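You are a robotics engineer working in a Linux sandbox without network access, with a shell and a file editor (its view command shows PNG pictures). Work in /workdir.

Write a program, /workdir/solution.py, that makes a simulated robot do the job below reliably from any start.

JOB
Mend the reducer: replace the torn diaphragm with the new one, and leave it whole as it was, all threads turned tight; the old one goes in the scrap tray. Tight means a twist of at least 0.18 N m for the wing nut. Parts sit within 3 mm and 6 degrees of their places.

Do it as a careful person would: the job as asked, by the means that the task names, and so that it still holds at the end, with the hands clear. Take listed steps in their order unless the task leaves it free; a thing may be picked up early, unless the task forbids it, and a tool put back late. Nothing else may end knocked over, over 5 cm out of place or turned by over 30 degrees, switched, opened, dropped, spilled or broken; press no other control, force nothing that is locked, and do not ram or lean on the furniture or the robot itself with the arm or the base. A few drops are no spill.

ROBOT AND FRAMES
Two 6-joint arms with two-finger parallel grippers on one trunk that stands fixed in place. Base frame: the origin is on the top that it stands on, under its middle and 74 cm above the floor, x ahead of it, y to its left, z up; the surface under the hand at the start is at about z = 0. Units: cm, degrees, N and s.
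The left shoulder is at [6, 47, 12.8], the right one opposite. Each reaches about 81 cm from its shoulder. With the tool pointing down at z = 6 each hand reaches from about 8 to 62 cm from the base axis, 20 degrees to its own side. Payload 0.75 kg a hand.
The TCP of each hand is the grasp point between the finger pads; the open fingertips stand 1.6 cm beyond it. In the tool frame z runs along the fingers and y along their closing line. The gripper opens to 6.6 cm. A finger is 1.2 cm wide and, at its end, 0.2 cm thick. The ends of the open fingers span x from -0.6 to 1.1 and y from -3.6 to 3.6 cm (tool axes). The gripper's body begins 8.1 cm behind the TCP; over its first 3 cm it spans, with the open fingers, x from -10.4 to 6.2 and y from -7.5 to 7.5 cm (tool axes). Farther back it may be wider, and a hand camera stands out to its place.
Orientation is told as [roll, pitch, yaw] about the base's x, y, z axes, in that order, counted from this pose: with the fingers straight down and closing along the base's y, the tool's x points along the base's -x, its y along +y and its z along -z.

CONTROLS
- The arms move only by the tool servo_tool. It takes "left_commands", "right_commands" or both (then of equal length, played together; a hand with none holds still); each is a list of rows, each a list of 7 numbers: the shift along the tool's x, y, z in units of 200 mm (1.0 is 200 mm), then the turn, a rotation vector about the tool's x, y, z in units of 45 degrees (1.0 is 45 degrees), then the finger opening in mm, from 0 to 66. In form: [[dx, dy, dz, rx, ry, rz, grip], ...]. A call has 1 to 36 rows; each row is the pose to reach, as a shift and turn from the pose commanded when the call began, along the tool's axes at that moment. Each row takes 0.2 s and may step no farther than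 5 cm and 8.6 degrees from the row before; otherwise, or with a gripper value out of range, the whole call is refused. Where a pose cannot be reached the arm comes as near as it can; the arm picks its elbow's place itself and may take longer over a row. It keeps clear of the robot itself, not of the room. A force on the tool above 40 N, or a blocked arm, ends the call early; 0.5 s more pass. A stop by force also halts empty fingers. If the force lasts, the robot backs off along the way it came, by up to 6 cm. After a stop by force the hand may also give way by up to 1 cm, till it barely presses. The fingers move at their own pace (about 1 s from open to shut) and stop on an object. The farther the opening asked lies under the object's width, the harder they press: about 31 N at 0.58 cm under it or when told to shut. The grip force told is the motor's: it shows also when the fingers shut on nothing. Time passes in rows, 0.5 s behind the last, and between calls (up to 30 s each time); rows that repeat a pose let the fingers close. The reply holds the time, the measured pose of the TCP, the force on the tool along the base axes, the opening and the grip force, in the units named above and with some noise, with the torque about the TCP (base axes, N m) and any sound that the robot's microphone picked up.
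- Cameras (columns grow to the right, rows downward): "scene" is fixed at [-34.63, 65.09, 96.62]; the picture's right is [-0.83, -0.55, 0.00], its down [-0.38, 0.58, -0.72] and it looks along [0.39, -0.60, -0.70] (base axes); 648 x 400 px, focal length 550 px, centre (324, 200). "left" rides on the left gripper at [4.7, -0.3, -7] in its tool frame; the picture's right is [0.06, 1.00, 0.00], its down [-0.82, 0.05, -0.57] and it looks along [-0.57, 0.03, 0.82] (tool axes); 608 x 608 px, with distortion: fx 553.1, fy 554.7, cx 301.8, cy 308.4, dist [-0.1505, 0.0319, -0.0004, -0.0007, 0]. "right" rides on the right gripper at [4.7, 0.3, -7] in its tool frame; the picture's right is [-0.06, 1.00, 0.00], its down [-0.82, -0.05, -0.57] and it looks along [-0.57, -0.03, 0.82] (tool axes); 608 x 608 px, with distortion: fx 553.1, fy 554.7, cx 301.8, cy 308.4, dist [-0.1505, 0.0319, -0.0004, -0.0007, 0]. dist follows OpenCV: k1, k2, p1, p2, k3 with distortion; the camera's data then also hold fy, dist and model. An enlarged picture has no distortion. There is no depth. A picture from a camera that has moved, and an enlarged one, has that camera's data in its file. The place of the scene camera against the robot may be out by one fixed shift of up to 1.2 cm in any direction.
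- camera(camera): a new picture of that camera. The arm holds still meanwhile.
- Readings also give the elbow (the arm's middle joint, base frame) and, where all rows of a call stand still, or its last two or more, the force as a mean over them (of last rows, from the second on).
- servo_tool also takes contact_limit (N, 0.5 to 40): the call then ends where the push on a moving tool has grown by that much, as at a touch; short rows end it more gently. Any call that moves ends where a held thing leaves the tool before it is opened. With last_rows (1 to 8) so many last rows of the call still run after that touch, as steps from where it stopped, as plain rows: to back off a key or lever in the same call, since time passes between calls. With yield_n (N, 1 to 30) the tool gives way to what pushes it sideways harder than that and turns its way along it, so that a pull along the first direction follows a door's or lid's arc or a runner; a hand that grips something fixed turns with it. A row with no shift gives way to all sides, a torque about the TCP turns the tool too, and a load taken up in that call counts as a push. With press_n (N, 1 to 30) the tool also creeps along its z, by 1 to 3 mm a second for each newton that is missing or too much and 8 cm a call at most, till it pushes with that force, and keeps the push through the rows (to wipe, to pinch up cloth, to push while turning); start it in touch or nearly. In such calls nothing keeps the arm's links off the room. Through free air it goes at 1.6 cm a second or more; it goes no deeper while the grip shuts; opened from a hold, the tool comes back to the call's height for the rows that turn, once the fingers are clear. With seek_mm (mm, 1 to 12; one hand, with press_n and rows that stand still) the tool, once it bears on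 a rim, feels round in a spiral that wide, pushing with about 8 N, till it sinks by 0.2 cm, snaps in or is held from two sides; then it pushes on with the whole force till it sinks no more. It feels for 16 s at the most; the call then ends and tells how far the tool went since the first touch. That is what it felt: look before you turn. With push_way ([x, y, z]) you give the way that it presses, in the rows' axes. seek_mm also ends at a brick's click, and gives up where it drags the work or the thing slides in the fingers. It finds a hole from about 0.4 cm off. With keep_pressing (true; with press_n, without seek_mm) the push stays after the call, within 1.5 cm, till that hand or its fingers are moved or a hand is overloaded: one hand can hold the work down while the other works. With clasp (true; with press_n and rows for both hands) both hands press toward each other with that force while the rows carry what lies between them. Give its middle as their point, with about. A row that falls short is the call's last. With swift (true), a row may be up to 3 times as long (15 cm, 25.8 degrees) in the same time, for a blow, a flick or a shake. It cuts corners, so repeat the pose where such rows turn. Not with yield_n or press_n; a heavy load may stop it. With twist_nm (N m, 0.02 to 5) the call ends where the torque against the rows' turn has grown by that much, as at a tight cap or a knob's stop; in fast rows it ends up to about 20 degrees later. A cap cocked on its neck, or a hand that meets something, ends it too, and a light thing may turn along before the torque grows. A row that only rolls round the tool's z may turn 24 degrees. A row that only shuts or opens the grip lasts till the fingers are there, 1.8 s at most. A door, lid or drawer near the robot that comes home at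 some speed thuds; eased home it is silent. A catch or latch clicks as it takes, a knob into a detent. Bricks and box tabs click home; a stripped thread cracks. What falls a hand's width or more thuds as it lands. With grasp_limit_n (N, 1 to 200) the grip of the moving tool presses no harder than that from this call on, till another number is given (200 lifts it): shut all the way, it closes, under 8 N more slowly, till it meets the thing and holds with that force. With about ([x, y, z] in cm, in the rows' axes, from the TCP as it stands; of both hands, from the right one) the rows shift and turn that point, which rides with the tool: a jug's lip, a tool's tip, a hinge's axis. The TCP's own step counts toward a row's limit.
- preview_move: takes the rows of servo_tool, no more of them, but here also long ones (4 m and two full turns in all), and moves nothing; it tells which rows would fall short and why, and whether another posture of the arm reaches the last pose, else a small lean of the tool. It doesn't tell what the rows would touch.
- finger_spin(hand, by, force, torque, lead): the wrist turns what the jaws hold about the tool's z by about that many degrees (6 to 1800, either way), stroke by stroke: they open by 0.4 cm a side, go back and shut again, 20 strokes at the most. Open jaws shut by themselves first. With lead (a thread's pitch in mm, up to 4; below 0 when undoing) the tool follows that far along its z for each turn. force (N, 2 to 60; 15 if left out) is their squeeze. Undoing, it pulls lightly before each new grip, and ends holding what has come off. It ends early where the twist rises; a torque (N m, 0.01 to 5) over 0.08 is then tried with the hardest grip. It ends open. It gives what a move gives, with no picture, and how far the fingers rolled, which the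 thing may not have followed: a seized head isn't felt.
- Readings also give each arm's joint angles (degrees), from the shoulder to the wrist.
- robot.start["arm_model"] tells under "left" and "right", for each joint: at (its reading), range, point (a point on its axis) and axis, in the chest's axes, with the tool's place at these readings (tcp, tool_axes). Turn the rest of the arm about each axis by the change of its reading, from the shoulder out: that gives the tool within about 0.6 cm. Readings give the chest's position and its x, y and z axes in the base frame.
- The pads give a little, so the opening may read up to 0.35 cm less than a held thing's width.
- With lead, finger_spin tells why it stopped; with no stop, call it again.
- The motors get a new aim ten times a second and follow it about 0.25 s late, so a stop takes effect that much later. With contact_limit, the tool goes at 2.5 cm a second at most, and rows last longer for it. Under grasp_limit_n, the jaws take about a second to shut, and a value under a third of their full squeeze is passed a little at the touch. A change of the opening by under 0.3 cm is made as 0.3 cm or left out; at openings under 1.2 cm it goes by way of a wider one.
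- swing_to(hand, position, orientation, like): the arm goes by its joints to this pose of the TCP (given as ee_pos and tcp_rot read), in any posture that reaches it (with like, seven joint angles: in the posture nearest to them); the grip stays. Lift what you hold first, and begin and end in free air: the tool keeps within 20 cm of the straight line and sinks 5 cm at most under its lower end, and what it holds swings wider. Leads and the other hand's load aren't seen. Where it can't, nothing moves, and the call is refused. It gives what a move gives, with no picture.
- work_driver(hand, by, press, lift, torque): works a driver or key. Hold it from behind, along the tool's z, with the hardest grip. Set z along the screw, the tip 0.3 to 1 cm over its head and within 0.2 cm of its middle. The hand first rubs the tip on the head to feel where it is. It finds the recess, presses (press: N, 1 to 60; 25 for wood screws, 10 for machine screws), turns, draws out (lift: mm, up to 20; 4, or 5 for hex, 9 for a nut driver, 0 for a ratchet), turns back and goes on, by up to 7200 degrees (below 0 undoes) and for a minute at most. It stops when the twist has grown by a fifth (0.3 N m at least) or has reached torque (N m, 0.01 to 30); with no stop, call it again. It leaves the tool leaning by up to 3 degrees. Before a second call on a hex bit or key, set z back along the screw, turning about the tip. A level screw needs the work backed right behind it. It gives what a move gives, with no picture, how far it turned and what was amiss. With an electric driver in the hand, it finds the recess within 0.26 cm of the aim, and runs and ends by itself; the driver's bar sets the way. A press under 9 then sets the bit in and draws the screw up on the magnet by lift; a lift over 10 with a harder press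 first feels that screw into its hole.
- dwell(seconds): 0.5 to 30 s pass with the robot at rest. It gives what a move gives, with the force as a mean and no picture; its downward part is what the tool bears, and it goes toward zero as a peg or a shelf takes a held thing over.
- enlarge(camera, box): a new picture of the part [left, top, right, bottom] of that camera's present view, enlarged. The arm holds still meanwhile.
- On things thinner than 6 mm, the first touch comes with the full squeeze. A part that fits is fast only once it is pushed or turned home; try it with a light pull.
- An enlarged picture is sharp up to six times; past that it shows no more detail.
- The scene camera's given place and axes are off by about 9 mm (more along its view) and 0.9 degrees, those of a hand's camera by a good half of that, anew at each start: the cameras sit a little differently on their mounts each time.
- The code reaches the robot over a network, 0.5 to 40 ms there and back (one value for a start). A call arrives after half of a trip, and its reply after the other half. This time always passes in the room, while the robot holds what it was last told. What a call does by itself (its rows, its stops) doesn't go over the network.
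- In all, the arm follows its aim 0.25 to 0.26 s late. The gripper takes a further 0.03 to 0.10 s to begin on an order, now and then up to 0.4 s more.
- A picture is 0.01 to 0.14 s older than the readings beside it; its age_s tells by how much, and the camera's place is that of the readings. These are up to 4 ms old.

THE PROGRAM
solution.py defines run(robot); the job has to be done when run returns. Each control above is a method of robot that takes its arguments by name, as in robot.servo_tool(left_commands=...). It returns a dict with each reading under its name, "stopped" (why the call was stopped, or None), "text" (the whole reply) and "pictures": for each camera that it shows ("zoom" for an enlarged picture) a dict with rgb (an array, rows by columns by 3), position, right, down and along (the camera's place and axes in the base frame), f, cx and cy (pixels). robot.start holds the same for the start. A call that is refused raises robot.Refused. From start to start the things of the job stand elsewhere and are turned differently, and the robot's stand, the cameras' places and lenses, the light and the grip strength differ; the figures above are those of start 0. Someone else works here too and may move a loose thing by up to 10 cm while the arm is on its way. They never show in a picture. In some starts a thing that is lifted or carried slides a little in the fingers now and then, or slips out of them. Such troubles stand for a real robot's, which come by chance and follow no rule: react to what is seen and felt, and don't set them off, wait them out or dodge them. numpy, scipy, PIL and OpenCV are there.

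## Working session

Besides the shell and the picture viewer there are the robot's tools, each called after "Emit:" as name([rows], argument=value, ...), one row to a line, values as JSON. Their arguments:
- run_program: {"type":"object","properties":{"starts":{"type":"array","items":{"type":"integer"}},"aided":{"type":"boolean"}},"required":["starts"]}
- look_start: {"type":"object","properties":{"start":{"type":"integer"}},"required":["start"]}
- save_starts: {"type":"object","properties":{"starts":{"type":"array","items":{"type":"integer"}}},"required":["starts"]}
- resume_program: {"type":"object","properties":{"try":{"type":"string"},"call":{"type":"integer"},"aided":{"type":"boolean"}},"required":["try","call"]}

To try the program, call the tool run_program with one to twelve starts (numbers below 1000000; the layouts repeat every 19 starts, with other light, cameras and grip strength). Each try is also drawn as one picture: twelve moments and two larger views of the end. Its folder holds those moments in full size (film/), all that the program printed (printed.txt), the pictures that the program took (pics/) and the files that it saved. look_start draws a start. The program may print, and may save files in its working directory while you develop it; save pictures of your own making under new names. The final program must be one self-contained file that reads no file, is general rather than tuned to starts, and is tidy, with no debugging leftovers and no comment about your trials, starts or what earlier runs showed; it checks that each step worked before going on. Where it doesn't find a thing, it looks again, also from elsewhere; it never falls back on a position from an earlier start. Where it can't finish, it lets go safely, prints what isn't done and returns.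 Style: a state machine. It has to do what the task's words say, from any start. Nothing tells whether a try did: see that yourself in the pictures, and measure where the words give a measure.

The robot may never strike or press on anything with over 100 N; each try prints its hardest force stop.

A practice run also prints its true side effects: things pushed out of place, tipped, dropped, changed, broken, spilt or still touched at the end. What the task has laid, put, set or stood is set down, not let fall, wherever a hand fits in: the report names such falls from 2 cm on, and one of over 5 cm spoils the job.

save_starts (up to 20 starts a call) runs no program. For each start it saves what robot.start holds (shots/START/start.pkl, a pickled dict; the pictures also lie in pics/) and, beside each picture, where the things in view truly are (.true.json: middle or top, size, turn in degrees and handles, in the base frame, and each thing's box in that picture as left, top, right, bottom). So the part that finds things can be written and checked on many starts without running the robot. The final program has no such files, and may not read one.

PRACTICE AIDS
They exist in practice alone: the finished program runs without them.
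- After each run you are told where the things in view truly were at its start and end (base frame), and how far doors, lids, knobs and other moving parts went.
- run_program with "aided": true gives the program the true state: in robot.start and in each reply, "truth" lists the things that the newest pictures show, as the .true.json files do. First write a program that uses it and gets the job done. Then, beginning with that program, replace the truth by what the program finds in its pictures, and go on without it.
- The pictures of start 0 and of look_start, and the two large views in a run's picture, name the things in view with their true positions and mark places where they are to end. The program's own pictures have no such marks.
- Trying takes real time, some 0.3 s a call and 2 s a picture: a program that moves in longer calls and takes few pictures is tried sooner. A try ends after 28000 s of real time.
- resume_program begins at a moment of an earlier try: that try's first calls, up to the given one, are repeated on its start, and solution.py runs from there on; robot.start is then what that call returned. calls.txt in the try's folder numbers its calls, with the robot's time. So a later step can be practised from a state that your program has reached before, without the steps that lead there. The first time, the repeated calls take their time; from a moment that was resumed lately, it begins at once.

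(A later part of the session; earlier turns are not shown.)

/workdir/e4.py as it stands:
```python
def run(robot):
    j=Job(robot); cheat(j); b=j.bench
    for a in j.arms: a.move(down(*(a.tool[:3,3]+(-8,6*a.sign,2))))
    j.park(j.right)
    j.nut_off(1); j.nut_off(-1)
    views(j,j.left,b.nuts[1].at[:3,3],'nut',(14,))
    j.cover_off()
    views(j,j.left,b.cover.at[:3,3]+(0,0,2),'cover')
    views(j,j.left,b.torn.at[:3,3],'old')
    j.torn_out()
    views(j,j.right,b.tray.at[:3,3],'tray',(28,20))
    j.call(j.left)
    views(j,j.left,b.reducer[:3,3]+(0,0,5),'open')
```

```bash
cd /workdir; ls; wc -l src/*.py devlib.py e4.py; cat src/geom.py
```

```text
build.py
crop.py
dev.py
devlib.py
e1.py
e2.py
e3.py
e4.py
lib0.py
mont.py
pics
plot.py
runs
shots
solution.py
src
start0
t1.py
t10.py
t2.py
t3.py
t4.py
t5.py
t6.py
t7.py
t8.py
t9.py
tmp
xlib.py
  205 src/arm.py
   64 src/chain.py
  268 src/geom.py
  345 src/job.py
   59 src/models.py
  125 src/world.py
   27 devlib.py
   13 e4.py
 1106 total
import numpy as np
import cv2
from scipy.optimize import least_squares
from scipy.spatial import ConvexHull
from scipy.spatial.transform import Rotation

# ---------------------------------------------------------------- poses (4 x 4, cm and degrees)


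def pose(place=(0, 0, 0), axes=None):
    out = np.eye(4)
    out[:3, 3] = place
    if axes is not None:
        out[:3, :3] = axes
    return out


def turn(vector):
    return Rotation.from_rotvec(np.asarray(vector, float), degrees=True).as_matrix()


def flat(x, y, z=0.0, yaw=0.0):
    return pose((x, y, z), turn((0, 0, yaw)))


def inv(p):
    return pose(-p[:3, :3].T @ p[:3, 3], p[:3, :3].T)


def apply(p, points):
    return np.asarray(points, float) @ p[:3, :3].T + p[:3, 3]


def step_pose(step):
    return pose(step[:3], turn(step[3:]))


def pose_step(p):
    return np.r_[p[:3, 3], Rotation.from_matrix(p[:3, :3]).as_rotvec(degrees=True)]


def yaw_of(p):
    return np.degrees(np.arctan2(p[1, 0] - p[0, 1], p[0, 0] + p[1, 1]))


def tilt_of(p):
    return np.degrees(np.arccos(np.clip(p[2, 2], -1, 1)))


def wrap(angle, period=360.0):
    return (angle + period / 2) % period - period / 2


def norm(v):
    return float(np.linalg.norm(v))


# ---------------------------------------------------------------- shapes made of convex solids


def lathe(profile, centre=(0, 0), sides=48, phase=0.0):
    """Corners of a solid turned about z; the profile lists (radius, height)."""
    a = np.radians(phase + np.arange(sides) * 360 / sides)
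    return np.vstack([np.c_[centre[0] + r * np.cos(a), centre[1] + r * np.sin(a), np.full(sides, z)]
                      for r, z in profile])


def prism(outline, low, high):
    return np.array([(x, y, z) for z in (low, high) for x, y in outline], float)


def slab(half_x, half_y, low, high):
    return prism([(-half_x, -half_y), (half_x, -half_y), (half_x, half_y), (-half_x, half_y)], low, high)


def paired(corners):
    """A solid and its twin half a turn round."""
    return [corners, corners * (-1, -1, 1)]


class Shape:
    """Convex solids; those in `drawn` give edges to look for, and all of them hide what lies behind."""

    def __init__(self, drawn, plain=(), crease=35.0):
        self.planes, self.spheres, edges, first = [], [], [], 0
        for k, corners in enumerate(list(drawn) + list(plain)):
            hull = ConvexHull(corners)
            self.planes.append(np.unique(hull.equations.round(5), axis=0))
            middle = (corners.max(0) + corners.min(0)) / 2
            self.spheres.append((middle, np.linalg.norm(corners - middle, axis=1).max()))
            if k < len(drawn):
                for face, others in enumerate(hull.neighbors):
                    for away, other in enumerate(others):
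                        n1, n2 = hull.equations[face, :3], hull.equations[other, :3]
                        if other > face and n1 @ n2 < 0.99999:
                            edges.append(np.r_[np.delete(hull.simplices[face], away) + first, n1, n2])
                first += len(corners)
        if edges:
            edges = np.array(edges)
            self.corners = np.vstack(drawn)
            self.ends = edges[:, :2].astype(int)
            self.n1, self.n2 = edges[:, 2:5], edges[:, 5:]
            self.sharp = (self.n1 * self.n2).sum(1) < np.cos(np.radians(crease))

    def hides(self, eye, points):
        """Which of the points are hidden from the eye (both in the shape's frame)."""
        rays = points - eye
        length = np.linalg.norm(rays, axis=1)
        hidden = np.zeros(len(points), bool)
        for planes, (middle, radius) in zip(self.planes, self.spheres):
            along = rays @ (middle - eye) / length
            near = np.flatnonzero(~hidden & (norm(middle - eye) ** 2 - along ** 2 < radius ** 2))
            if len(near):
                height = planes[:, :3] @ eye + planes[:, 3] + 0.004
                slope = rays[near] @ planes[:, :3].T
                t = -height / np.where(np.abs(slope) < 1e-9, 1e-9, slope)
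                enter = np.where(slope < 0, t, 0).max(1)
                leave = np.where(slope >= 0, t, np.inf).min(1)
                hidden[near] = (enter < leave) & (enter < 1)
        return hidden

    def outline(self, eye, spacing):
        """Points on the edges that show from the eye, about `spacing` radians apart, and their directions."""
        a, b = self.corners[self.ends[:, 0]], self.corners[self.ends[:, 1]]
        front1, front2 = ((eye - a) * self.n1).sum(1) > 0, ((eye - a) * self.n2).sum(1) > 0
        shown = np.flatnonzero((front1 != front2) | (self.sharp & front1))
        a, b = a[shown], b[shown]
        span = np.linalg.norm(np.cross(a - eye, b - eye), axis=1) / ((a - eye) * (b - eye)).sum(1).clip(1e-3)
        total = np.r_[0, np.cumsum(span.clip(1e-6, 2))]
        marks = np.arange(spacing / 2, total[-1], spacing)
        k = np.searchsorted(total, marks) - 1
        part = (marks - total[k]) / (total[k + 1] - total[k])
        points = a[k] + part[:, None] * (b[k] - a[k])
        seen = ~self.hides(eye, points)
        self.last = (shown[k][seen], part[seen])
        return points[seen], ((b - a) / np.linalg.norm(b - a, axis=1)[:, None])[k][seen]


# ---------------------------------------------------------------- pictures


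class View:
    """One picture with its lens. All poses handed to it are in the camera's frame."""

    def __init__(self, picture):
        self.rgb = np.ascontiguousarray(picture["rgb"])
        self.focal = np.array([picture["f"], picture.get("fy", picture["f"])], float)
        self.centre = np.array([picture["cx"], picture["cy"]], float) - 0.5
        self.dist = np.array(picture.get("dist", np.zeros(5)), float)
        self.size = np.array(self.rgb.shape[1::-1])
        self.told = pose(picture["position"], Rotation.from_matrix(
            np.array([picture["right"], picture["down"], picture["along"]], float).T).as_matrix())
        tone = 100 * np.sqrt(cv2.GaussianBlur(self.rgb.astype(np.float32), (0, 0), 0.8) / 255 + 0.02)
        r, g, b = cv2.split(tone)
        self.tone = cv2.merge([(r + g + b) / 3, 0.9 * (r - b), 1.3 * (g - (r + b) / 2)])

    def project(self, points):
        x, y = (points[:, :2] / points[:, 2:].clip(0.5)).T.clip(-1.3, 1.3)
        k1, k2, p1, p2, k3 = self.dist
        rr = x * x + y * y
        gain = 1 + rr * (k1 + rr * (k2 + rr * k3))
        return np.c_[x * gain + 2 * p1 * x * y + p2 * (rr + 2 * x * x),
                     y * gain + p1 * (rr + 2 * y * y) + 2 * p2 * x * y] * self.focal + self.centre

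    def rays(self, pixels):
        lens = np.array([[self.focal[0], 0, self.centre[0]], [0, self.focal[1], self.centre[1]], [0, 0, 1]])
        plane = cv2.undistortPoints(np.asarray(pixels, float).reshape(-1, 1, 2), lens, self.dist)[:, 0]
        return np.c_[plane, np.ones(len(plane))]

    def inside(self, pixels, margin=3):
        return ((pixels > margin) & (pixels < self.size - 1 - margin)).all(1)

    def edges(self, shape, at, blockers=(), gap=4.0):
        """Visible edge points of a shape: in its own frame, in the picture, and their normals there."""
        points, ways = shape.outline(inv(at)[:3, 3], gap / self.focal[0])
        seen = apply(at, points)
        pixels = self.project(seen)
        keep = self.inside(pixels)
        for other, other_at in blockers:
            back = inv(other_at)
            keep[keep] = ~other.hides(back[:3, 3], apply(back, seen[keep]))
        ahead = self.project(seen + 0.01 * ways @ at[:3, :3].T) - pixels
        normals = ahead[:, ::-1] * (1, -1) / np.linalg.norm(ahead, axis=1).clip(1e-9)[:, None]
        shape.last = (shape.last[0][keep], shape.last[1][keep])
        return points[keep], pixels[keep], normals[keep]

    def nearest_edges(self, pixels, normals, reach):
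        """Offset along each normal of the likeliest edge within reach, and its strength from 0 to 1."""
        span = int(np.ceil(reach)) + 2
        steps = np.arange(-span, span + 1, dtype=float)
        line = pixels[:, None] + steps[None, :, None] * normals[:, None]
        side = (normals[:, ::-1] * (1, -1))[:, None]
        profile = sum(cv2.remap(self.tone, (line + s * side).astype(np.float32), None, cv2.INTER_LINEAR,
                                borderMode=cv2.BORDER_REPLICATE) for s in (-1.5, 0, 1.5)) / 3
        slope = np.linalg.norm(profile[:, 2:] - profile[:, :-2], axis=2) / 2
        left, mid, right = slope[:, :-2], slope[:, 1:-1], slope[:, 2:]
        strength = np.where((mid > left) & (mid >= right), mid ** 2 / (mid ** 2 + 1.5 ** 2), 0)
        best = (strength * np.exp(-0.5 * (steps[2:-2] / (0.7 * reach)) ** 2)).argmax(1)
        rows = np.arange(len(pixels))
        left, mid, right = left[rows, best], mid[rows, best], right[rows, best]
        fine = 0.5 * (right - left) / (2 * mid - left - right).clip(1e-6)
        return steps[2:-2][best] + fine.clip(-0.5, 0.5), strength[rows, best]

    def fit(self, shape, at, sigma, blockers=(), reach=8.0):
        """Settles a shape's edges on the picture's, keeping within about sigma (own frame) of the start."""
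        start, prior = at, np.diag(1 / np.square(np.asarray(sigma, float)))
        found = Fit(at)
        for near in np.r_[np.geomspace(reach, 2.0, 6), 2.0]:
            points, pixels, normals = self.edges(shape, at, blockers)
            if len(points) < 12:
                return Fit(at)
            offset, strength = self.nearest_edges(pixels, normals, near)
            goal = pixels + offset[:, None] * normals
            slopes = np.stack([((self.project(apply(at @ step_pose(s), points)) - pixels) * normals).sum(1)
                               for s in 0.01 * np.eye(6)], axis=1) / 0.01
            for _ in range(3):
                miss = ((goal - self.project(apply(at, points))) * normals).sum(1)
                weight = 0.25 * strength ** 2 / (1 + (miss / (0.4 * near)) ** 2) ** 2
                info = slopes.T @ (slopes * weight[:, None])
                at = at @ step_pose(np.linalg.solve(
                    info + prior, slopes.T @ (weight * miss) - prior @ pose_step(inv(start) @ at)))
            found = Fit(at, float(np.mean(strength * np.exp(-0.5 * (miss / 1.0) ** 2))), len(points), info)
        return found

    def response(self, shrink):
        """For each of twelve edge directions, how much each pixel looks like such an edge."""
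        small = cv2.resize(self.tone, None, fx=1 / shrink, fy=1 / shrink, interpolation=cv2.INTER_AREA)
        gx, gy = cv2.Sobel(small, cv2.CV_32F, 1, 0) / 8, cv2.Sobel(small, cv2.CV_32F, 0, 1) / 8
        xx, xy, yy = (gx * gx).sum(2), (gx * gy).sum(2), (gy * gy).sum(2)
        maps = []
        for a in np.arange(12) * np.pi / 12:
            power = xx * np.cos(a) ** 2 + 2 * xy * np.cos(a) * np.sin(a) + yy * np.sin(a) ** 2
            like = (power / (xx + yy + 1e-6)) ** 4 * (xx + yy) / (xx + yy + 2.0 ** 2)
            like = cv2.GaussianBlur(cv2.dilate(like.astype(np.float32), np.ones((2, 2))), (0, 0), 0.8)
            maps.append(like - 0.7 * cv2.blur(like, (9, 9)))
        return maps

    def search(self, shape, guesses, window, sigma, blockers=(), shrink=3, tries=4):
        """Slides each guess over the picture by up to `window` pixels, then fits the best few."""
        span = int(window / shrink)
        maps = [cv2.copyMakeBorder(m, span, span + 1, span, span + 1, cv2.BORDER_CONSTANT, value=0)
                for m in self.response(shrink)]
        ranked = []
        for at in guesses:
            points, pixels, normals = self.edges(shape, at, blockers)
            if len(points) < 12:
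                continue
            pick = np.linspace(0, len(points) - 1, min(len(points), 220)).astype(int)
            bins = np.round(np.arctan2(normals[pick, 1], normals[pick, 0]) / np.pi * 12).astype(int) % 12
            cells = np.round((pixels[pick] + 0.5) / shrink - 0.5).astype(int)
            votes = sum(maps[b][v:v + 2 * span + 1, u:u + 2 * span + 1] for b, (u, v) in zip(bins, cells))
            middle = apply(at, points).mean(0)
            for _ in range(2):
                v, u = np.unravel_index(votes.argmax(), votes.shape)
                ray = self.rays(self.project(middle[None]) + shrink * np.array([u - span, v - span]))[0]
                ranked.append((votes[v, u] / len(pick), pose(ray * middle[2] - middle) @ at))
                votes[max(v - 4, 0):v + 5, max(u - 4, 0):u + 5] = -np.inf
        ranked.sort(key=lambda item: -item[0])
        fits = [self.fit(shape, at, sigma, blockers, 3.0 * shrink) for _, at in ranked[:tries]]
        return max(fits, key=lambda f: f.score, default=Fit(guesses[0]))


class Fit:
    """A shape's pose in a picture, the share of its edges that were found, their number, and its certainty."""

    def __init__(self, at, score=0.0, count=0, info=None):
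        self.at, self.score, self.count = at, score, count
        self.info = np.zeros((6, 6)) if info is None else info
```

```bash
cd /workdir; cat src/models.py src/chain.py
```

```text
from geom import *

# ---------------------------------------------------------------- the parts (own frames: origin under the middle, z up)

STUD_Y, STUD_TOP = 6.6, 7.1
SEAT_Z, FLANGE_Z, LUG_TOP = 4.6, 5.0, 5.6       # where diaphragm, cover and nuts rest
THREAD_TOP = 6.23                               # where a nut rests before its thread takes


def lying(profile, y, z, sides):
    """A turned solid whose axis points along -x."""
    c = lathe(profile, sides=sides)
    return np.c_[-c[:, 2], c[:, 0] + y, c[:, 1] + z]


def ring(radius, z, centre=(0, 0), sides=48):
    """A wafer that only adds a round edge."""
    return lathe([(radius, z), (radius, z + 0.012)], centre, sides)


def lugs(low, high):
    a = np.radians(np.linspace(16, 90, 5))
    side = [(1.72, 4.55)] + list(zip(0.43 + 0.6 * np.cos(a), 6.9 + 0.6 * np.sin(a)))
    return paired(prism(side + [(-x, y) for x, y in side], low, high))


def base_solids():
    bolts = [lathe([(0.61, 0.3), (0.61, 0.74)], (x, y), 6, 30) for x in (-3.7, 3.7) for y in (-7.2, 7.2)]
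    studs = paired(lathe([(0.3, 4.9), (0.3, STUD_TOP - 0.15), (0.19, STUD_TOP)], (0, STUD_Y), 14))
    return [slab(4.99, 8.48, 0, 0.37), *bolts, *studs, lying([(1.34, 4), (1.34, 7.0), (1.15, 7.2)], -2.0, 1.9, 20)]


def cover_solids(low):
    return [lathe([(5.2, low), (5.2, 0.6), (4.0, 1.3), (1.6, 2.3)], sides=64), *lugs(low, 0.6),
            lathe([(1.6, 2.0), (1.6, 4.0), (1.4, 4.2)], sides=36)]


def nut_solids():
    wing = [(0.5, 0.12), (1.19, 0.4), (1.58, 1.09), (1.51, 1.6), (1.06, 1.69), (0.5, 0.89)]
    return [lathe([(0.7, 0.01), (0.7, 0.9)], sides=24), ring(0.35, 0.9, sides=16),
            *paired(np.array([(x, y, z) for y, z in wing for x in (-0.145, 0.145)]))]


def fingers(gap):
    """Both fingers in the tool's frame."""
    corners = [(0.83, 0, 1.64), (0.83, 0.13, 1.64), (-0.18, 0, 1.7), (-0.18, 0.13, 1.7),
               (1.97, 0.6, -4.36), (1.97, 2.98, -4.36), (-2.64, 0.68, -4.3), (-2.64, 2.98, -4.3)]
    return Shape([(np.array(corners) + (0, gap / 2, 0)) * (1, side, 1) for side in (-1, 1)], crease=170)


BODY_FILL = [lathe([(4.9, 0.4), (4.9, 3.9)], sides=24), lying([(0.8, 4), (0.8, 5.7), (0.45, 7.2)], 2.1, 2.4, 8)]
CLOSED = Shape(base_solids() + [c + (0, 0, FLANGE_Z) for c in cover_solids(-1.0)], BODY_FILL)
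OPEN = Shape(base_solids() + [lathe([(5.2, 4.0), (5.2, FLANGE_Z)], sides=64), *lugs(4.0, FLANGE_Z)], BODY_FILL)
COVER = Shape(cover_solids(0.0) + paired(ring(0.4, 0.6, (0, STUD_Y), 16)))
NUT = Shape(nut_solids())
DIAPHRAGM = Shape([lathe([(4.2, 0), (4.2, 0.24)], sides=64), ring(2.21, 0.4),
                   lathe([(0.61, 0.4), (0.61, 2.05), (0.56, 2.1)], sides=24)])
TRAY = Shape([slab(6.5, 7.5, 0, 2.8)])
LEAFLET = Shape([np.array([(x, y, z) for x, z in ((-9.65, 0), (9.65, 0), (0, 26.5)) for y in (-21, 21)])])
from geom import *

# ---------------------------------------------------------------- the arm's kinematics

DOWN = np.diag([-1.0, 1.0, -1.0])
JOINTS = [0, 1, 3, 4, 5, 6]


def told_pose(reply, side):
    angles = reply[side + "_tcp_rot"]
    return pose(reply[side + "_ee_pos"], Rotation.from_euler("xyz", angles, degrees=True).as_matrix() @ DOWN)


def gap_between(goal, now):
    """Shift and turn, along the base's axes, that lead from one pose to the other."""
    return np.r_[goal[:3, 3] - now[:3, 3], Rotation.from_matrix(goal[:3, :3] @ now[:3, :3].T).as_rotvec(degrees=True)]


class Chain:
    def __init__(self, start, side):
        model = start["arm_model"][side]
        self.at = np.array(model["at"], float)[JOINTS]
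        self.range = np.array(model["range"], float)[JOINTS]
        self.points = np.array(model["point"], float)[JOINTS] + start["chest position"]
        axes = np.array(model["axis"], float)[JOINTS]
        self.axes = axes / np.linalg.norm(axes, axis=1)[:, None]
        self.tool = pose(np.add(model["tcp"], start["chest position"]),
                         Rotation.from_matrix(np.array(model["tool_axes"], float).T).as_matrix())

    def frames(self, q):
        """The tool's pose, and each joint's axis and a point on it."""
        spins = Rotation.from_rotvec(self.axes * (q - self.at)[:, None], degrees=True).as_matrix()
        total, axes, points = np.eye(4), [], []
        for spin, axis, point in zip(spins, self.axes, self.points):
            axes.append(total[:3, :3] @ axis)
            points.append(apply(total, point))
            total = total @ pose(point - spin @ point, spin)
        return total @ self.tool, np.array(axes), np.array(points)

    def forward(self, q):
        return self.frames(q)[0]

    def slopes(self, q):
        tool, axes, points = self.frames(q)
        return tool, np.vstack([np.radians(np.cross(axes, tool[:3, 3] - points)).T, axes.T])

    def inverse(self, goal, q):
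        q = np.array(q, float)
        for _ in range(40):
            tool, slopes = self.slopes(q)
            change = np.linalg.solve(slopes.T @ slopes + 1e-5 * np.eye(6), slopes.T @ gap_between(goal, tool))
            q += change * min(1.0, 15.0 / max(norm(change), 1e-9))
            if norm(change) < 1e-4:
                break
        return q

    def read(self, reply, side):
        """Joint angles from a reply; the finer pose reading makes up for their rounding."""
        q = np.array(reply[side + "_joint angles"], float)[JOINTS]
        tool, slopes = self.slopes(q)
        weight = 1 / np.array([0.01, 0.01, 0.01, 0.04, 0.04, 0.04])
        a = slopes * weight[:, None]
        return q + np.linalg.solve(a.T @ a + np.eye(6) / 0.04 ** 2,
                                   a.T @ (gap_between(told_pose(reply, side), tool) * weight))
```

```bash
cd /workdir; cat src/arm.py
```

```text
from chain import *
from models import *

GIVE = np.array([0.8, 0.67, 0.39, 0.8, 0.85, 4.5])      # degrees that each joint yields to 1 N m
DOUBT = np.array([0.6, 0.8, 0.6, 0.2, 0.2, 0.1])        # N m by which a torque reading may stray
SAG = np.array([0.0, -0.6, -0.2, 0.0, 0.0, 0.0])        # degrees from the joints' rest to their command
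SPREAD = np.array([4, 3, 3, 4, 4, 5, 1.5, 1.5, 0.15, 0.5, 0.5, 0.5, 0.5, 0.5, 0.5])
TIP = 1.7                                               # the fingertips beyond the TCP


def down(x, y, z, yaw=0.0, lean=0.0):
    """The tool pointing down with its camera looking toward `yaw`, the fingertips leaning that way."""
    return flat(x, y, z, yaw) @ pose(axes=DOWN @ turn((0, -lean, 0)))


def heading(tool):
    return np.degrees(np.arctan2(-tool[0, 1], tool[1, 1]))


def raised(p, height):
    return pose((0, 0, height)) @ p


def softened(info, shift, angle):
    """Square root of a fit's information, after allowing for errors that the fit cannot see."""
    spread = np.linalg.inv(info + 1e-4 * np.eye(6)) + np.diag(np.repeat([shift, angle], 3) ** 2)
    return np.linalg.cholesky(np.linalg.inv(spread)).T


class Arm:
    """One arm. Its poses are true ones: the readings, put right by what the hand camera has seen."""

    def __init__(self, robot, side):
        self.robot, self.side, self.chain = robot, side, Chain(robot.start, side)
        self.sign = s = 1 if side == "left" else -1
        self.base = self.chain.points[0, :2]
        axes = np.array([[0.06 * s, 0.998, -0.002 * s], [-0.816, 0.048 * s, -0.576], [-0.575, 0.036 * s, 0.818]])
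        self.built_mount = pose((4.7, -0.3 * s, -7), Rotation.from_matrix(axes.T).as_matrix())
        self.errors = np.zeros(15)
        self.sightings, self.finger_fit = [], None
        self.grip = 66.0
        self.held = self.hold = None
        self.note(robot.start)

    def note(self, reply):
        self.reply, self.q = reply, self.chain.read(reply, self.side)
        self.gap = reply[self.side + "_finger_gap"]
        self.force = np.array(reply.get(self.side + "_mean force", reply[self.side + "_contact_force"]), float)
        _, axes, points = self.chain.frames(self.q)
        self.torque = -np.cross(axes, points[4] - points) @ self.force / 100 - axes @ reply[self.side + "_wrist_torque"]

    # -- calibration: six joint offsets, a shift of the base and the camera's seat

    def tool_at(self, q, errors):
        return pose(errors[6:9]) @ self.chain.forward(q + errors[:6])

    def mount_at(self, errors):
        return self.built_mount @ step_pose(errors[9:])

    @property
    def tool(self):
        return self.tool_at(self.q, self.errors)

    @property
    def mount(self):
        return self.mount_at(self.errors)

    @property
    def camera(self):
        return self.tool @ self.mount

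    def calibrate(self):
        def misses(errors):
            mount, out = self.mount_at(errors), [errors / SPREAD]
            if self.finger_fit is not None:
                out.append(softened(self.finger_fit.info, 0.03, 1.0) @ pose_step(inv(mount @ self.finger_fit.at)))
            for q, seen, weight, place in self.sightings:
                out.append(weight @ pose_step(inv(self.tool_at(q, errors) @ mount @ seen) @ place))
            return np.concatenate(out)

        self.errors = least_squares(misses, self.errors, x_scale=SPREAD, loss="soft_l1", f_scale=2.0, max_nfev=12).x

    def look(self):
        view = View(self.robot.camera(camera=self.side)["pictures"][self.side])
        if self.gap > 3.5 and self.held is None and (self.finger_fit is None or self.finger_fit.score < 0.8):
            guesses = [inv(self.built_mount @ pose((0, 0, d))) for d in np.arange(-1.2, 1.3, 0.3)]
            fit = view.search(fingers(self.gap), guesses, 80, [0.5, 0.5, 0.5, 1, 1, 1], tries=6)
            if fit.score > (self.finger_fit.score if self.finger_fit else 0.7):
                self.finger_fit = fit
                self.calibrate()
        return view

    # -- reach

    def joints_for(self, goal, near):
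        return self.chain.inverse(pose(-self.errors[6:9]) @ goal, near + self.errors[:6]) - self.errors[:6]

    def bearing(self, place):
        """The yaw at which the wrist stands in the middle of its range over a place."""
        x, y = np.asarray(place)[:2] - self.base
        return np.degrees(np.arctan2(y, x))

    def solve(self, goal):
        """The joint angles for a pose, or None where the arm doesn't reach it."""
        bearing = self.bearing(goal[:, 3])
        q = self.joints_for(goal, [-self.sign * bearing, 0, 100, 0, 80, self.sign * wrap(heading(goal) - bearing)])
        low, high = self.chain.range.T
        inside = (q > low + [3, 3, 15, 3, 3, 3]).all() and (q < high - 3).all()
        return q if inside and norm(gap_between(goal, self.tool_at(q, self.errors))) < 0.05 else None

    # -- motion

    def friction(self, q):
        """A little less than the torques at which each joint starts to slide backward and forward."""
        points = self.chain.frames(q)[2]
        reach = norm((points[4] - points[1])[:2]) / 100
        return np.array([[-0.14, -0.3 - 3.6 * reach, -1.05, -0.015, -0.07, -0.02],
                         [0.14, 0.23 + 1.6 * reach, 0.8, 0.015, 0.07, 0.02]])

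    def send(self, rows, **options):
        self.note(self.robot.servo_tool(**{self.side + "_commands": rows}, **options))
        return self.reply["stopped"]

    def play(self, path, hold=1, **options):
        """Runs joint targets as rows, leading each joint through its friction."""
        start, before, torque, aims = self.q, self.q, self.torque, [self.q + GIVE * self.torque]
        for q in path:
            low, high = self.friction(q)
            way = np.sign(q - before) * (np.abs(q - before) > 0.01)
            torque = np.select([way < 0, way > 0], [low, high], np.clip(torque, low, high))
            aim = q + GIVE * torque
            step = gap_between(self.chain.forward(aim), self.chain.forward(aims[-1]))
            aims += list(np.linspace(aims[-1], aim, 2 + int(max(norm(step[:3]) / 4.6, norm(step[3:]) / 8.2)))[1:])
            before = q
        back = inv(self.chain.forward(aims[0] + SAG))
        steps = [pose_step(back @ self.chain.forward(aim + SAG)) for aim in aims[1:] + aims[-1:] * hold]
        stopped = self.send([[*(s[:3] / 20).tolist(), *(s[3:] / 45).tolist(), self.grip] for s in steps], **options)
        expected = np.where((self.q - start) * way > 0.06, torque, np.clip((aims[-1] - self.q) / GIVE, low, high))
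        self.torque = np.where(np.abs(expected - self.torque) < DOUBT, expected, self.torque)
        return stopped

    def move(self, goal, pace=2.5):
        """A straight move at `pace` cm a row; tells why it stopped, if it did."""
        end = self.solve(goal)
        if end is None:
            return "out of reach"
        while True:
            start = self.tool[:3, 3]
            count = 1 + int(max(norm(goal[:3, 3] - start) / pace, (abs(end - self.q)[[0, 4, 5]]).sum() / 7.5))
            path = []
            for part in np.arange(1, min(count, 22) + 1) / count:
                q = self.q + part * (end - self.q)
                path.append(self.joints_for(pose(start + part * (goal[:3, 3] - start), self.tool_at(q, self.errors)[:3, :3]), q))
            stopped = self.play(path)
            if stopped or count <= 22:
                return stopped

    def trim(self, goal, sink=0.0):
        """Sinks by the big joints, which so keep their way of sliding, and steers sideways by the wrist."""
        way, slopes = gap_between(goal, self.tool), self.chain.slopes(self.q + self.errors[:6])[1]
        change = np.linalg.solve(slopes, [0, 0, -sink, 0, 0, way[5]])
        change[3:5] += 0.8 * np.linalg.lstsq(slopes[:2, 3:5], way[:2], rcond=None)[0]
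        return self.play([self.q + change])

    def settle(self, goal, close=0.12, high=0.2, tries=4):
        """Corrects with all joints until the tool is near the goal."""
        for _ in range(tries):
            way = gap_between(goal, self.tool)
            if norm(way[:2]) < close and abs(way[2]) < high and norm(way[3:]) < 0.8:
                return True
            if abs(way[2]) < high and norm(way[:2]) < 0.2 and norm(way[3:]) < 0.6:
                self.trim(goal)
            else:
                self.play([self.q + 0.85 * (self.joints_for(goal, self.q) - self.q)])
        return False

    def descend(self, goal, step=0.3):
        """Goes straight down to the goal, or until the tool bears on something; tells how high it stays."""
        stalled = 0
        while stalled < 3:
            height = self.tool[2, 3] - goal[2, 3]
            if height < 0.07:
                break
            sink = min(step, max(0.7 * height, 0.1))
            if self.trim(goal, sink):
                break
            stalled = stalled + 1 if self.tool[2, 3] - goal[2, 3] > height - 0.15 * sink else 0
        return self.tool[2, 3] - goal[2, 3]

    def relax(self):
        """Takes the strain off the joints, so that they neither press nor creep."""
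        middle = self.friction(self.q).mean(0)
        step = pose_step(inv(self.chain.forward(self.q + GIVE * self.torque + SAG))
                         @ self.chain.forward(self.q + GIVE * middle + SAG))
        self.send([[*(step[:3] / 20 * k).tolist(), *(step[3:] / 45 * k).tolist(), self.grip] for k in (0.5, 1, 1, 1)])

    def set_grip(self, width, **options):
        self.grip = float(np.clip(10 * width, 0, 66))
        return self.send([[0, 0, 0, 0, 0, 0, self.grip]] * 3, **options)

    def roll(self, angle, pace=20.0, sink=0.0, hold=0, **options):
        """Turns the hand about its own axis; a positive angle is counter-clockwise, seen from above."""
        count = max(1, int(np.ceil(abs(angle) / pace)))
        rows = [[0, 0, sink / 20 * k / count, 0, 0, -angle / 45 * k / count, self.grip] for k in range(1, count + 1)]
        return self.send(rows + rows[-1:] * hold, **options)
```

```bash
cd /workdir; cat src/world.py devlib.py e4.py build.py
```

```text
from arm import *

# ---------------------------------------------------------------- the bench and what stands on it


class Trouble(Exception):
    """A step went wrong in a way that another try may mend."""


class Thing:
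    """A loose part: where it was last seen, and where the fingers take it."""

    def __init__(self, name, shape, radius, height, period=None, width=0.0, tips=0.0, turned=0.0):
        self.name, self.shape, self.radius, self.height = name, shape, radius, height
        self.period = period        # the turn after which it looks the same; None if it is round
        self.width, self.tips, self.turned = width, tips, turned
        self.at = None


def upright(p, z=None):
    return flat(p[0, 3], p[1, 3], p[2, 3] if z is None else z, yaw_of(p))


def apart(a, b):
    return norm(a[:2, 3] - b[:2, 3])


def distance_to(shape, at, points):
    """About how far the nearest of the points is from a shape."""
    own = apply(inv(at), points)
    return min((own @ planes[:, :3].T + planes[:, 3]).max(1).min() for planes in shape.planes)


MAST = Shape([], [lathe([(5.0, 0), (5.0, 6), (3.5, 11)], sides=12),
                  np.vstack([lathe([(2.8, 10)], sides=8), lathe([(2.8, 60)], (-14, 0), 8)])])
REDUCER_BULK = Shape([], [slab(5, 8.5, 0, 0.8), lathe([(5.2, 0), (5.2, 5.6)], sides=16), slab(1.1, 7.5, 4, 5.6),
                          prism([(-7.3, -3.4), (-7.3, 3), (9, -5), (9, 5)], 0, 3.4)])
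HAND = np.array([(x, s * y, z) for s in (-1, 1) for x, y, z in [
    (3, 7.5, -8.1), (-3, 7.5, -8.1), (-10.4, 3, -8.1), (-10.4, 3, -15), (6.2, 3, -8.1), (5, 1.5, -6),
    (4, 4, -20), (-4, 4, -20), (2, 5.5, -4.3), (-2.6, 5.5, -4.3), (1.4, 3.8, -1.3), (-1.4, 3.8, -1.3), (0.3, 2.3, 1.7)]])


class Bench:
    """What is known of the table, and the choice of poses that keep clear of it all."""

    def __init__(self):
        self.reducer = self.leaflet = None
        self.nuts = {s: Thing("wing nut", NUT, 1.7, 1.7, 180, 1.3, 0.35, 90) for s in (1, -1)}
        self.cover = Thing("cover", COVER, 7.6, 4.2, 180, 3.15, 2.7)
        self.torn = Thing("torn diaphragm", DIAPHRAGM, 4.2, 2.1, None, 1.1, 0.95)
        self.fresh = Thing("new diaphragm", DIAPHRAGM, 4.2, 2.1, None, 1.1, 0.95)
        self.tray = Thing("scrap tray", TRAY, 9.9, 2.8, 180)
        self.things = [*self.nuts.values(), self.cover, self.torn, self.fresh, self.tray]

    def stud(self, side, z=0.0, reducer=None):
        return (self.reducer if reducer is None else reducer) @ flat(0, side * STUD_Y, z)

    def risk(self, tool):
        """A cost that grows as the hand nears the leaflet, the mast or the reducer."""
        points = apply(tool, HAND)
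        return sum(weight * max(0.0, margin - distance_to(shape, at, points)) ** 2 for shape, at, margin, weight in (
            (LEAFLET, self.leaflet, 5.0, 1.0), (MAST, np.eye(4), 4.0, 1.0), (REDUCER_BULK, self.reducer, 0.3, 30.0)))

    def cost(self, arm, tools):
        """How hard it is for the arm to take all these poses; infinite if it can't."""
        total = 0.0
        for tool in tools:
            q = arm.solve(tool)
            if q is None:
                return np.inf
            total += self.risk(tool) + (max(0.0, 55 - q[2]) / 15) ** 2 + (max(0.0, q[2] - 150) / 8) ** 2 + (q[5] / 170) ** 4
        return total

    def choose(self, arm, options):
        """The poses of the best among (own cost, poses)."""
        best, chosen = np.inf, None
        for own, tools in sorted(options, key=lambda option: option[0]):
            total = own + self.cost(arm, tools) if own < best else np.inf
            if total < best:
                best, chosen = total, tools
        if chosen is None:
            raise Trouble("a place is out of reach")
        return chosen

    def viewpoint(self, arm, target, distance, yaw=None, firm=1.0):
        """A pose from which the hand camera has the target in the free part of its picture."""
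        yaw = heading(arm.tool) if yaw is None else yaw
        ahead = apply(arm.built_mount, np.array([0, -0.16, 0.987]) * distance)
        options = []
        for change in range(-180, 180, 15):
            for lean in (0, 15, 30):
                tool = down(0, 0, 0, yaw + change, lean)
                options.append((firm * (change / 40) ** 2 + lean / 5, [pose(target - tool[:3, :3] @ ahead) @ tool]))
        return self.choose(arm, options)[0]

    def top_between(self, a, b, radius, skip=None):
        """The height of the tallest thing within `radius` of the line between two places."""
        a, way = a[:2, 3], b[:2, 3] - a[:2, 3]
        tops = [(self.reducer, 8.6, STUD_TOP)]
        tops += [(t.at, 1.6 if t is self.cover else t.radius, t.at[2, 3] + t.height)
                 for t in self.things if t is not skip and t.at is not None]
        if self.cover is not skip:
            tops.append((self.cover.at, self.cover.radius, self.cover.at[2, 3] + 2.3))
        near = [top for at, size, top in tops
                if norm(a + way * np.clip((at[:2, 3] - a) @ way / max(way @ way, 1e-6), 0, 1) - at[:2, 3]) < size + radius]
        return max(near, default=0.0)

    def free_spot(self, arm, thing, arms):
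        """A bare place on the table, near the reducer, where this arm can set the thing down."""
        others = [(t.at[:2, 3], t.radius) for t in self.things if t is not thing and t.at is not None]
        others += [(a.base, 14.0) for a in arms] + [(a.base - (12, 0), 10.0) for a in arms] + [(np.zeros(2), 5.5)]
        ranked = []
        for x in np.arange(-8.0, 44.0, 2.0):
            for y in np.arange(-44.0, 45.0, 2.0):
                place = np.array([[x, y, 0.5]])
                room = min(*(norm(place[0, :2] - middle) - size for middle, size in others),
                           distance_to(REDUCER_BULK, self.reducer, place), distance_to(LEAFLET, self.leaflet, place) - 2)
                room -= thing.radius
                if room > 1.5:
                    reach = norm(place[0, :2] - arm.base)
                    ranked.append((max(0.0, 5.5 - room) ** 2 + norm(place[0, :2] - self.reducer[:2, 3]) / 6
                                   + max(0.0, reach - 42) / 4 + max(0.0, 22 - reach) / 2 + max(0.0, -x) / 2, x, y))
        options = [(own, [down(x, y, thing.tips + TIP, arm.bearing((x, y)) + change)])
                   for own, x, y in sorted(ranked)[:25] for change in (-90, -45, 0, 45, 90)]
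        return self.choose(arm, options)[0]
import pickle
from PIL import Image, ImageDraw
np.set_printoptions(suppress=True,linewidth=200,precision=2)
DUMPS=[0]; CLOCK=[None]; KEEP=[]
def log(*a):
    f=lambda x: '%.2f/%d'%(x.score,x.count) if isinstance(x,Fit) else '%.2f'%x if isinstance(x,float) else str(x)
    print('[%d]'%DUMPS[0],*map(f,a))
def dump(view,items,tag):
    im=Image.fromarray(view.rgb); d=ImageDraw.Draw(im); sh,at=items[0]
    for u,v in view.edges(sh,at,items[1:],4)[1]: d.point([(u,v),(u+1,v)],fill=(0,255,0))
    im.save('d%03d_%s.jpg'%(DUMPS[0],tag),quality=88); DUMPS[0]+=1
def truth_of(r,name): return [t for t in r.get('truth',[]) if t['name']==name]
def cheat(job):
    b=job.bench; s=job.robot.start
    c=truth_of(s,'reducer cover')[0]['centre']; b.reducer=flat(c[0],c[1])
    t=truth_of(s,'leaflet')[0]; b.leaflet=flat(*t['centre'][:2],0,t['yaw']+90)
    t=truth_of(s,'scrap tray')[0]; b.tray.at=flat(*t['centre'][:2],0,t['yaw']+90)
    t=truth_of(s,'new diaphragm')[0]; b.fresh.at=flat(*t['centre'][:2])
    b.cover.at=raised(b.reducer,FLANGE_Z); b.torn.at=raised(b.reducer,SEAT_Z)
    for k in (1,-1): b.nuts[k].at=b.stud(k,LUG_TOP)
def views(job,a,target,name,ds=(22,15),dys=(0,60,-60)):
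    a.grip=66.
    for dy in dys:
        for d in ds:
            job.travel(a,job.bench.viewpoint(a,np.array(target),d,a.bearing(target)+dy)); r=a.robot.camera(camera=a.side)
            KEEP.append(dict(name=name,pic=r['pictures'][a.side],cam=a.camera,mount=a.mount,gap=a.gap,truth=r.get('truth')))
    pickle.dump(KEEP,open('log.pkl','wb'))
def run(robot):
    j=Job(robot); cheat(j); b=j.bench
    for a in j.arms: a.move(down(*(a.tool[:3,3]+(-8,6*a.sign,2))))
    j.park(j.right)
    j.nut_off(1); j.nut_off(-1)
    views(j,j.left,b.nuts[1].at[:3,3],'nut',(14,))
    j.cover_off()
    views(j,j.left,b.cover.at[:3,3]+(0,0,2),'cover')
    views(j,j.left,b.torn.at[:3,3],'old')
    j.torn_out()
    views(j,j.right,b.tray.at[:3,3],'tray',(28,20))
    j.call(j.left)
    views(j,j.left,b.reducer[:3,3]+(0,0,5),'open')
import sys,re
def build(parts,extra=None):
    out=[]
    for p in parts:
        s=open(f'/workdir/src/{p}.py').read()
        s=re.sub(r'(?m)^from (geom|models|chain|arm|world|job) import \*\n','',s)
        out.append(s.strip('\n'))
    if extra: out.append(open(extra).read())
    open('/workdir/solution.py','w').write('\n\n\n'.join(out).rstrip('\n')+'\n')
if __name__=='__main__':
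    build(sys.argv[1].split(','),sys.argv[2] if len(sys.argv)>2 else None)
```

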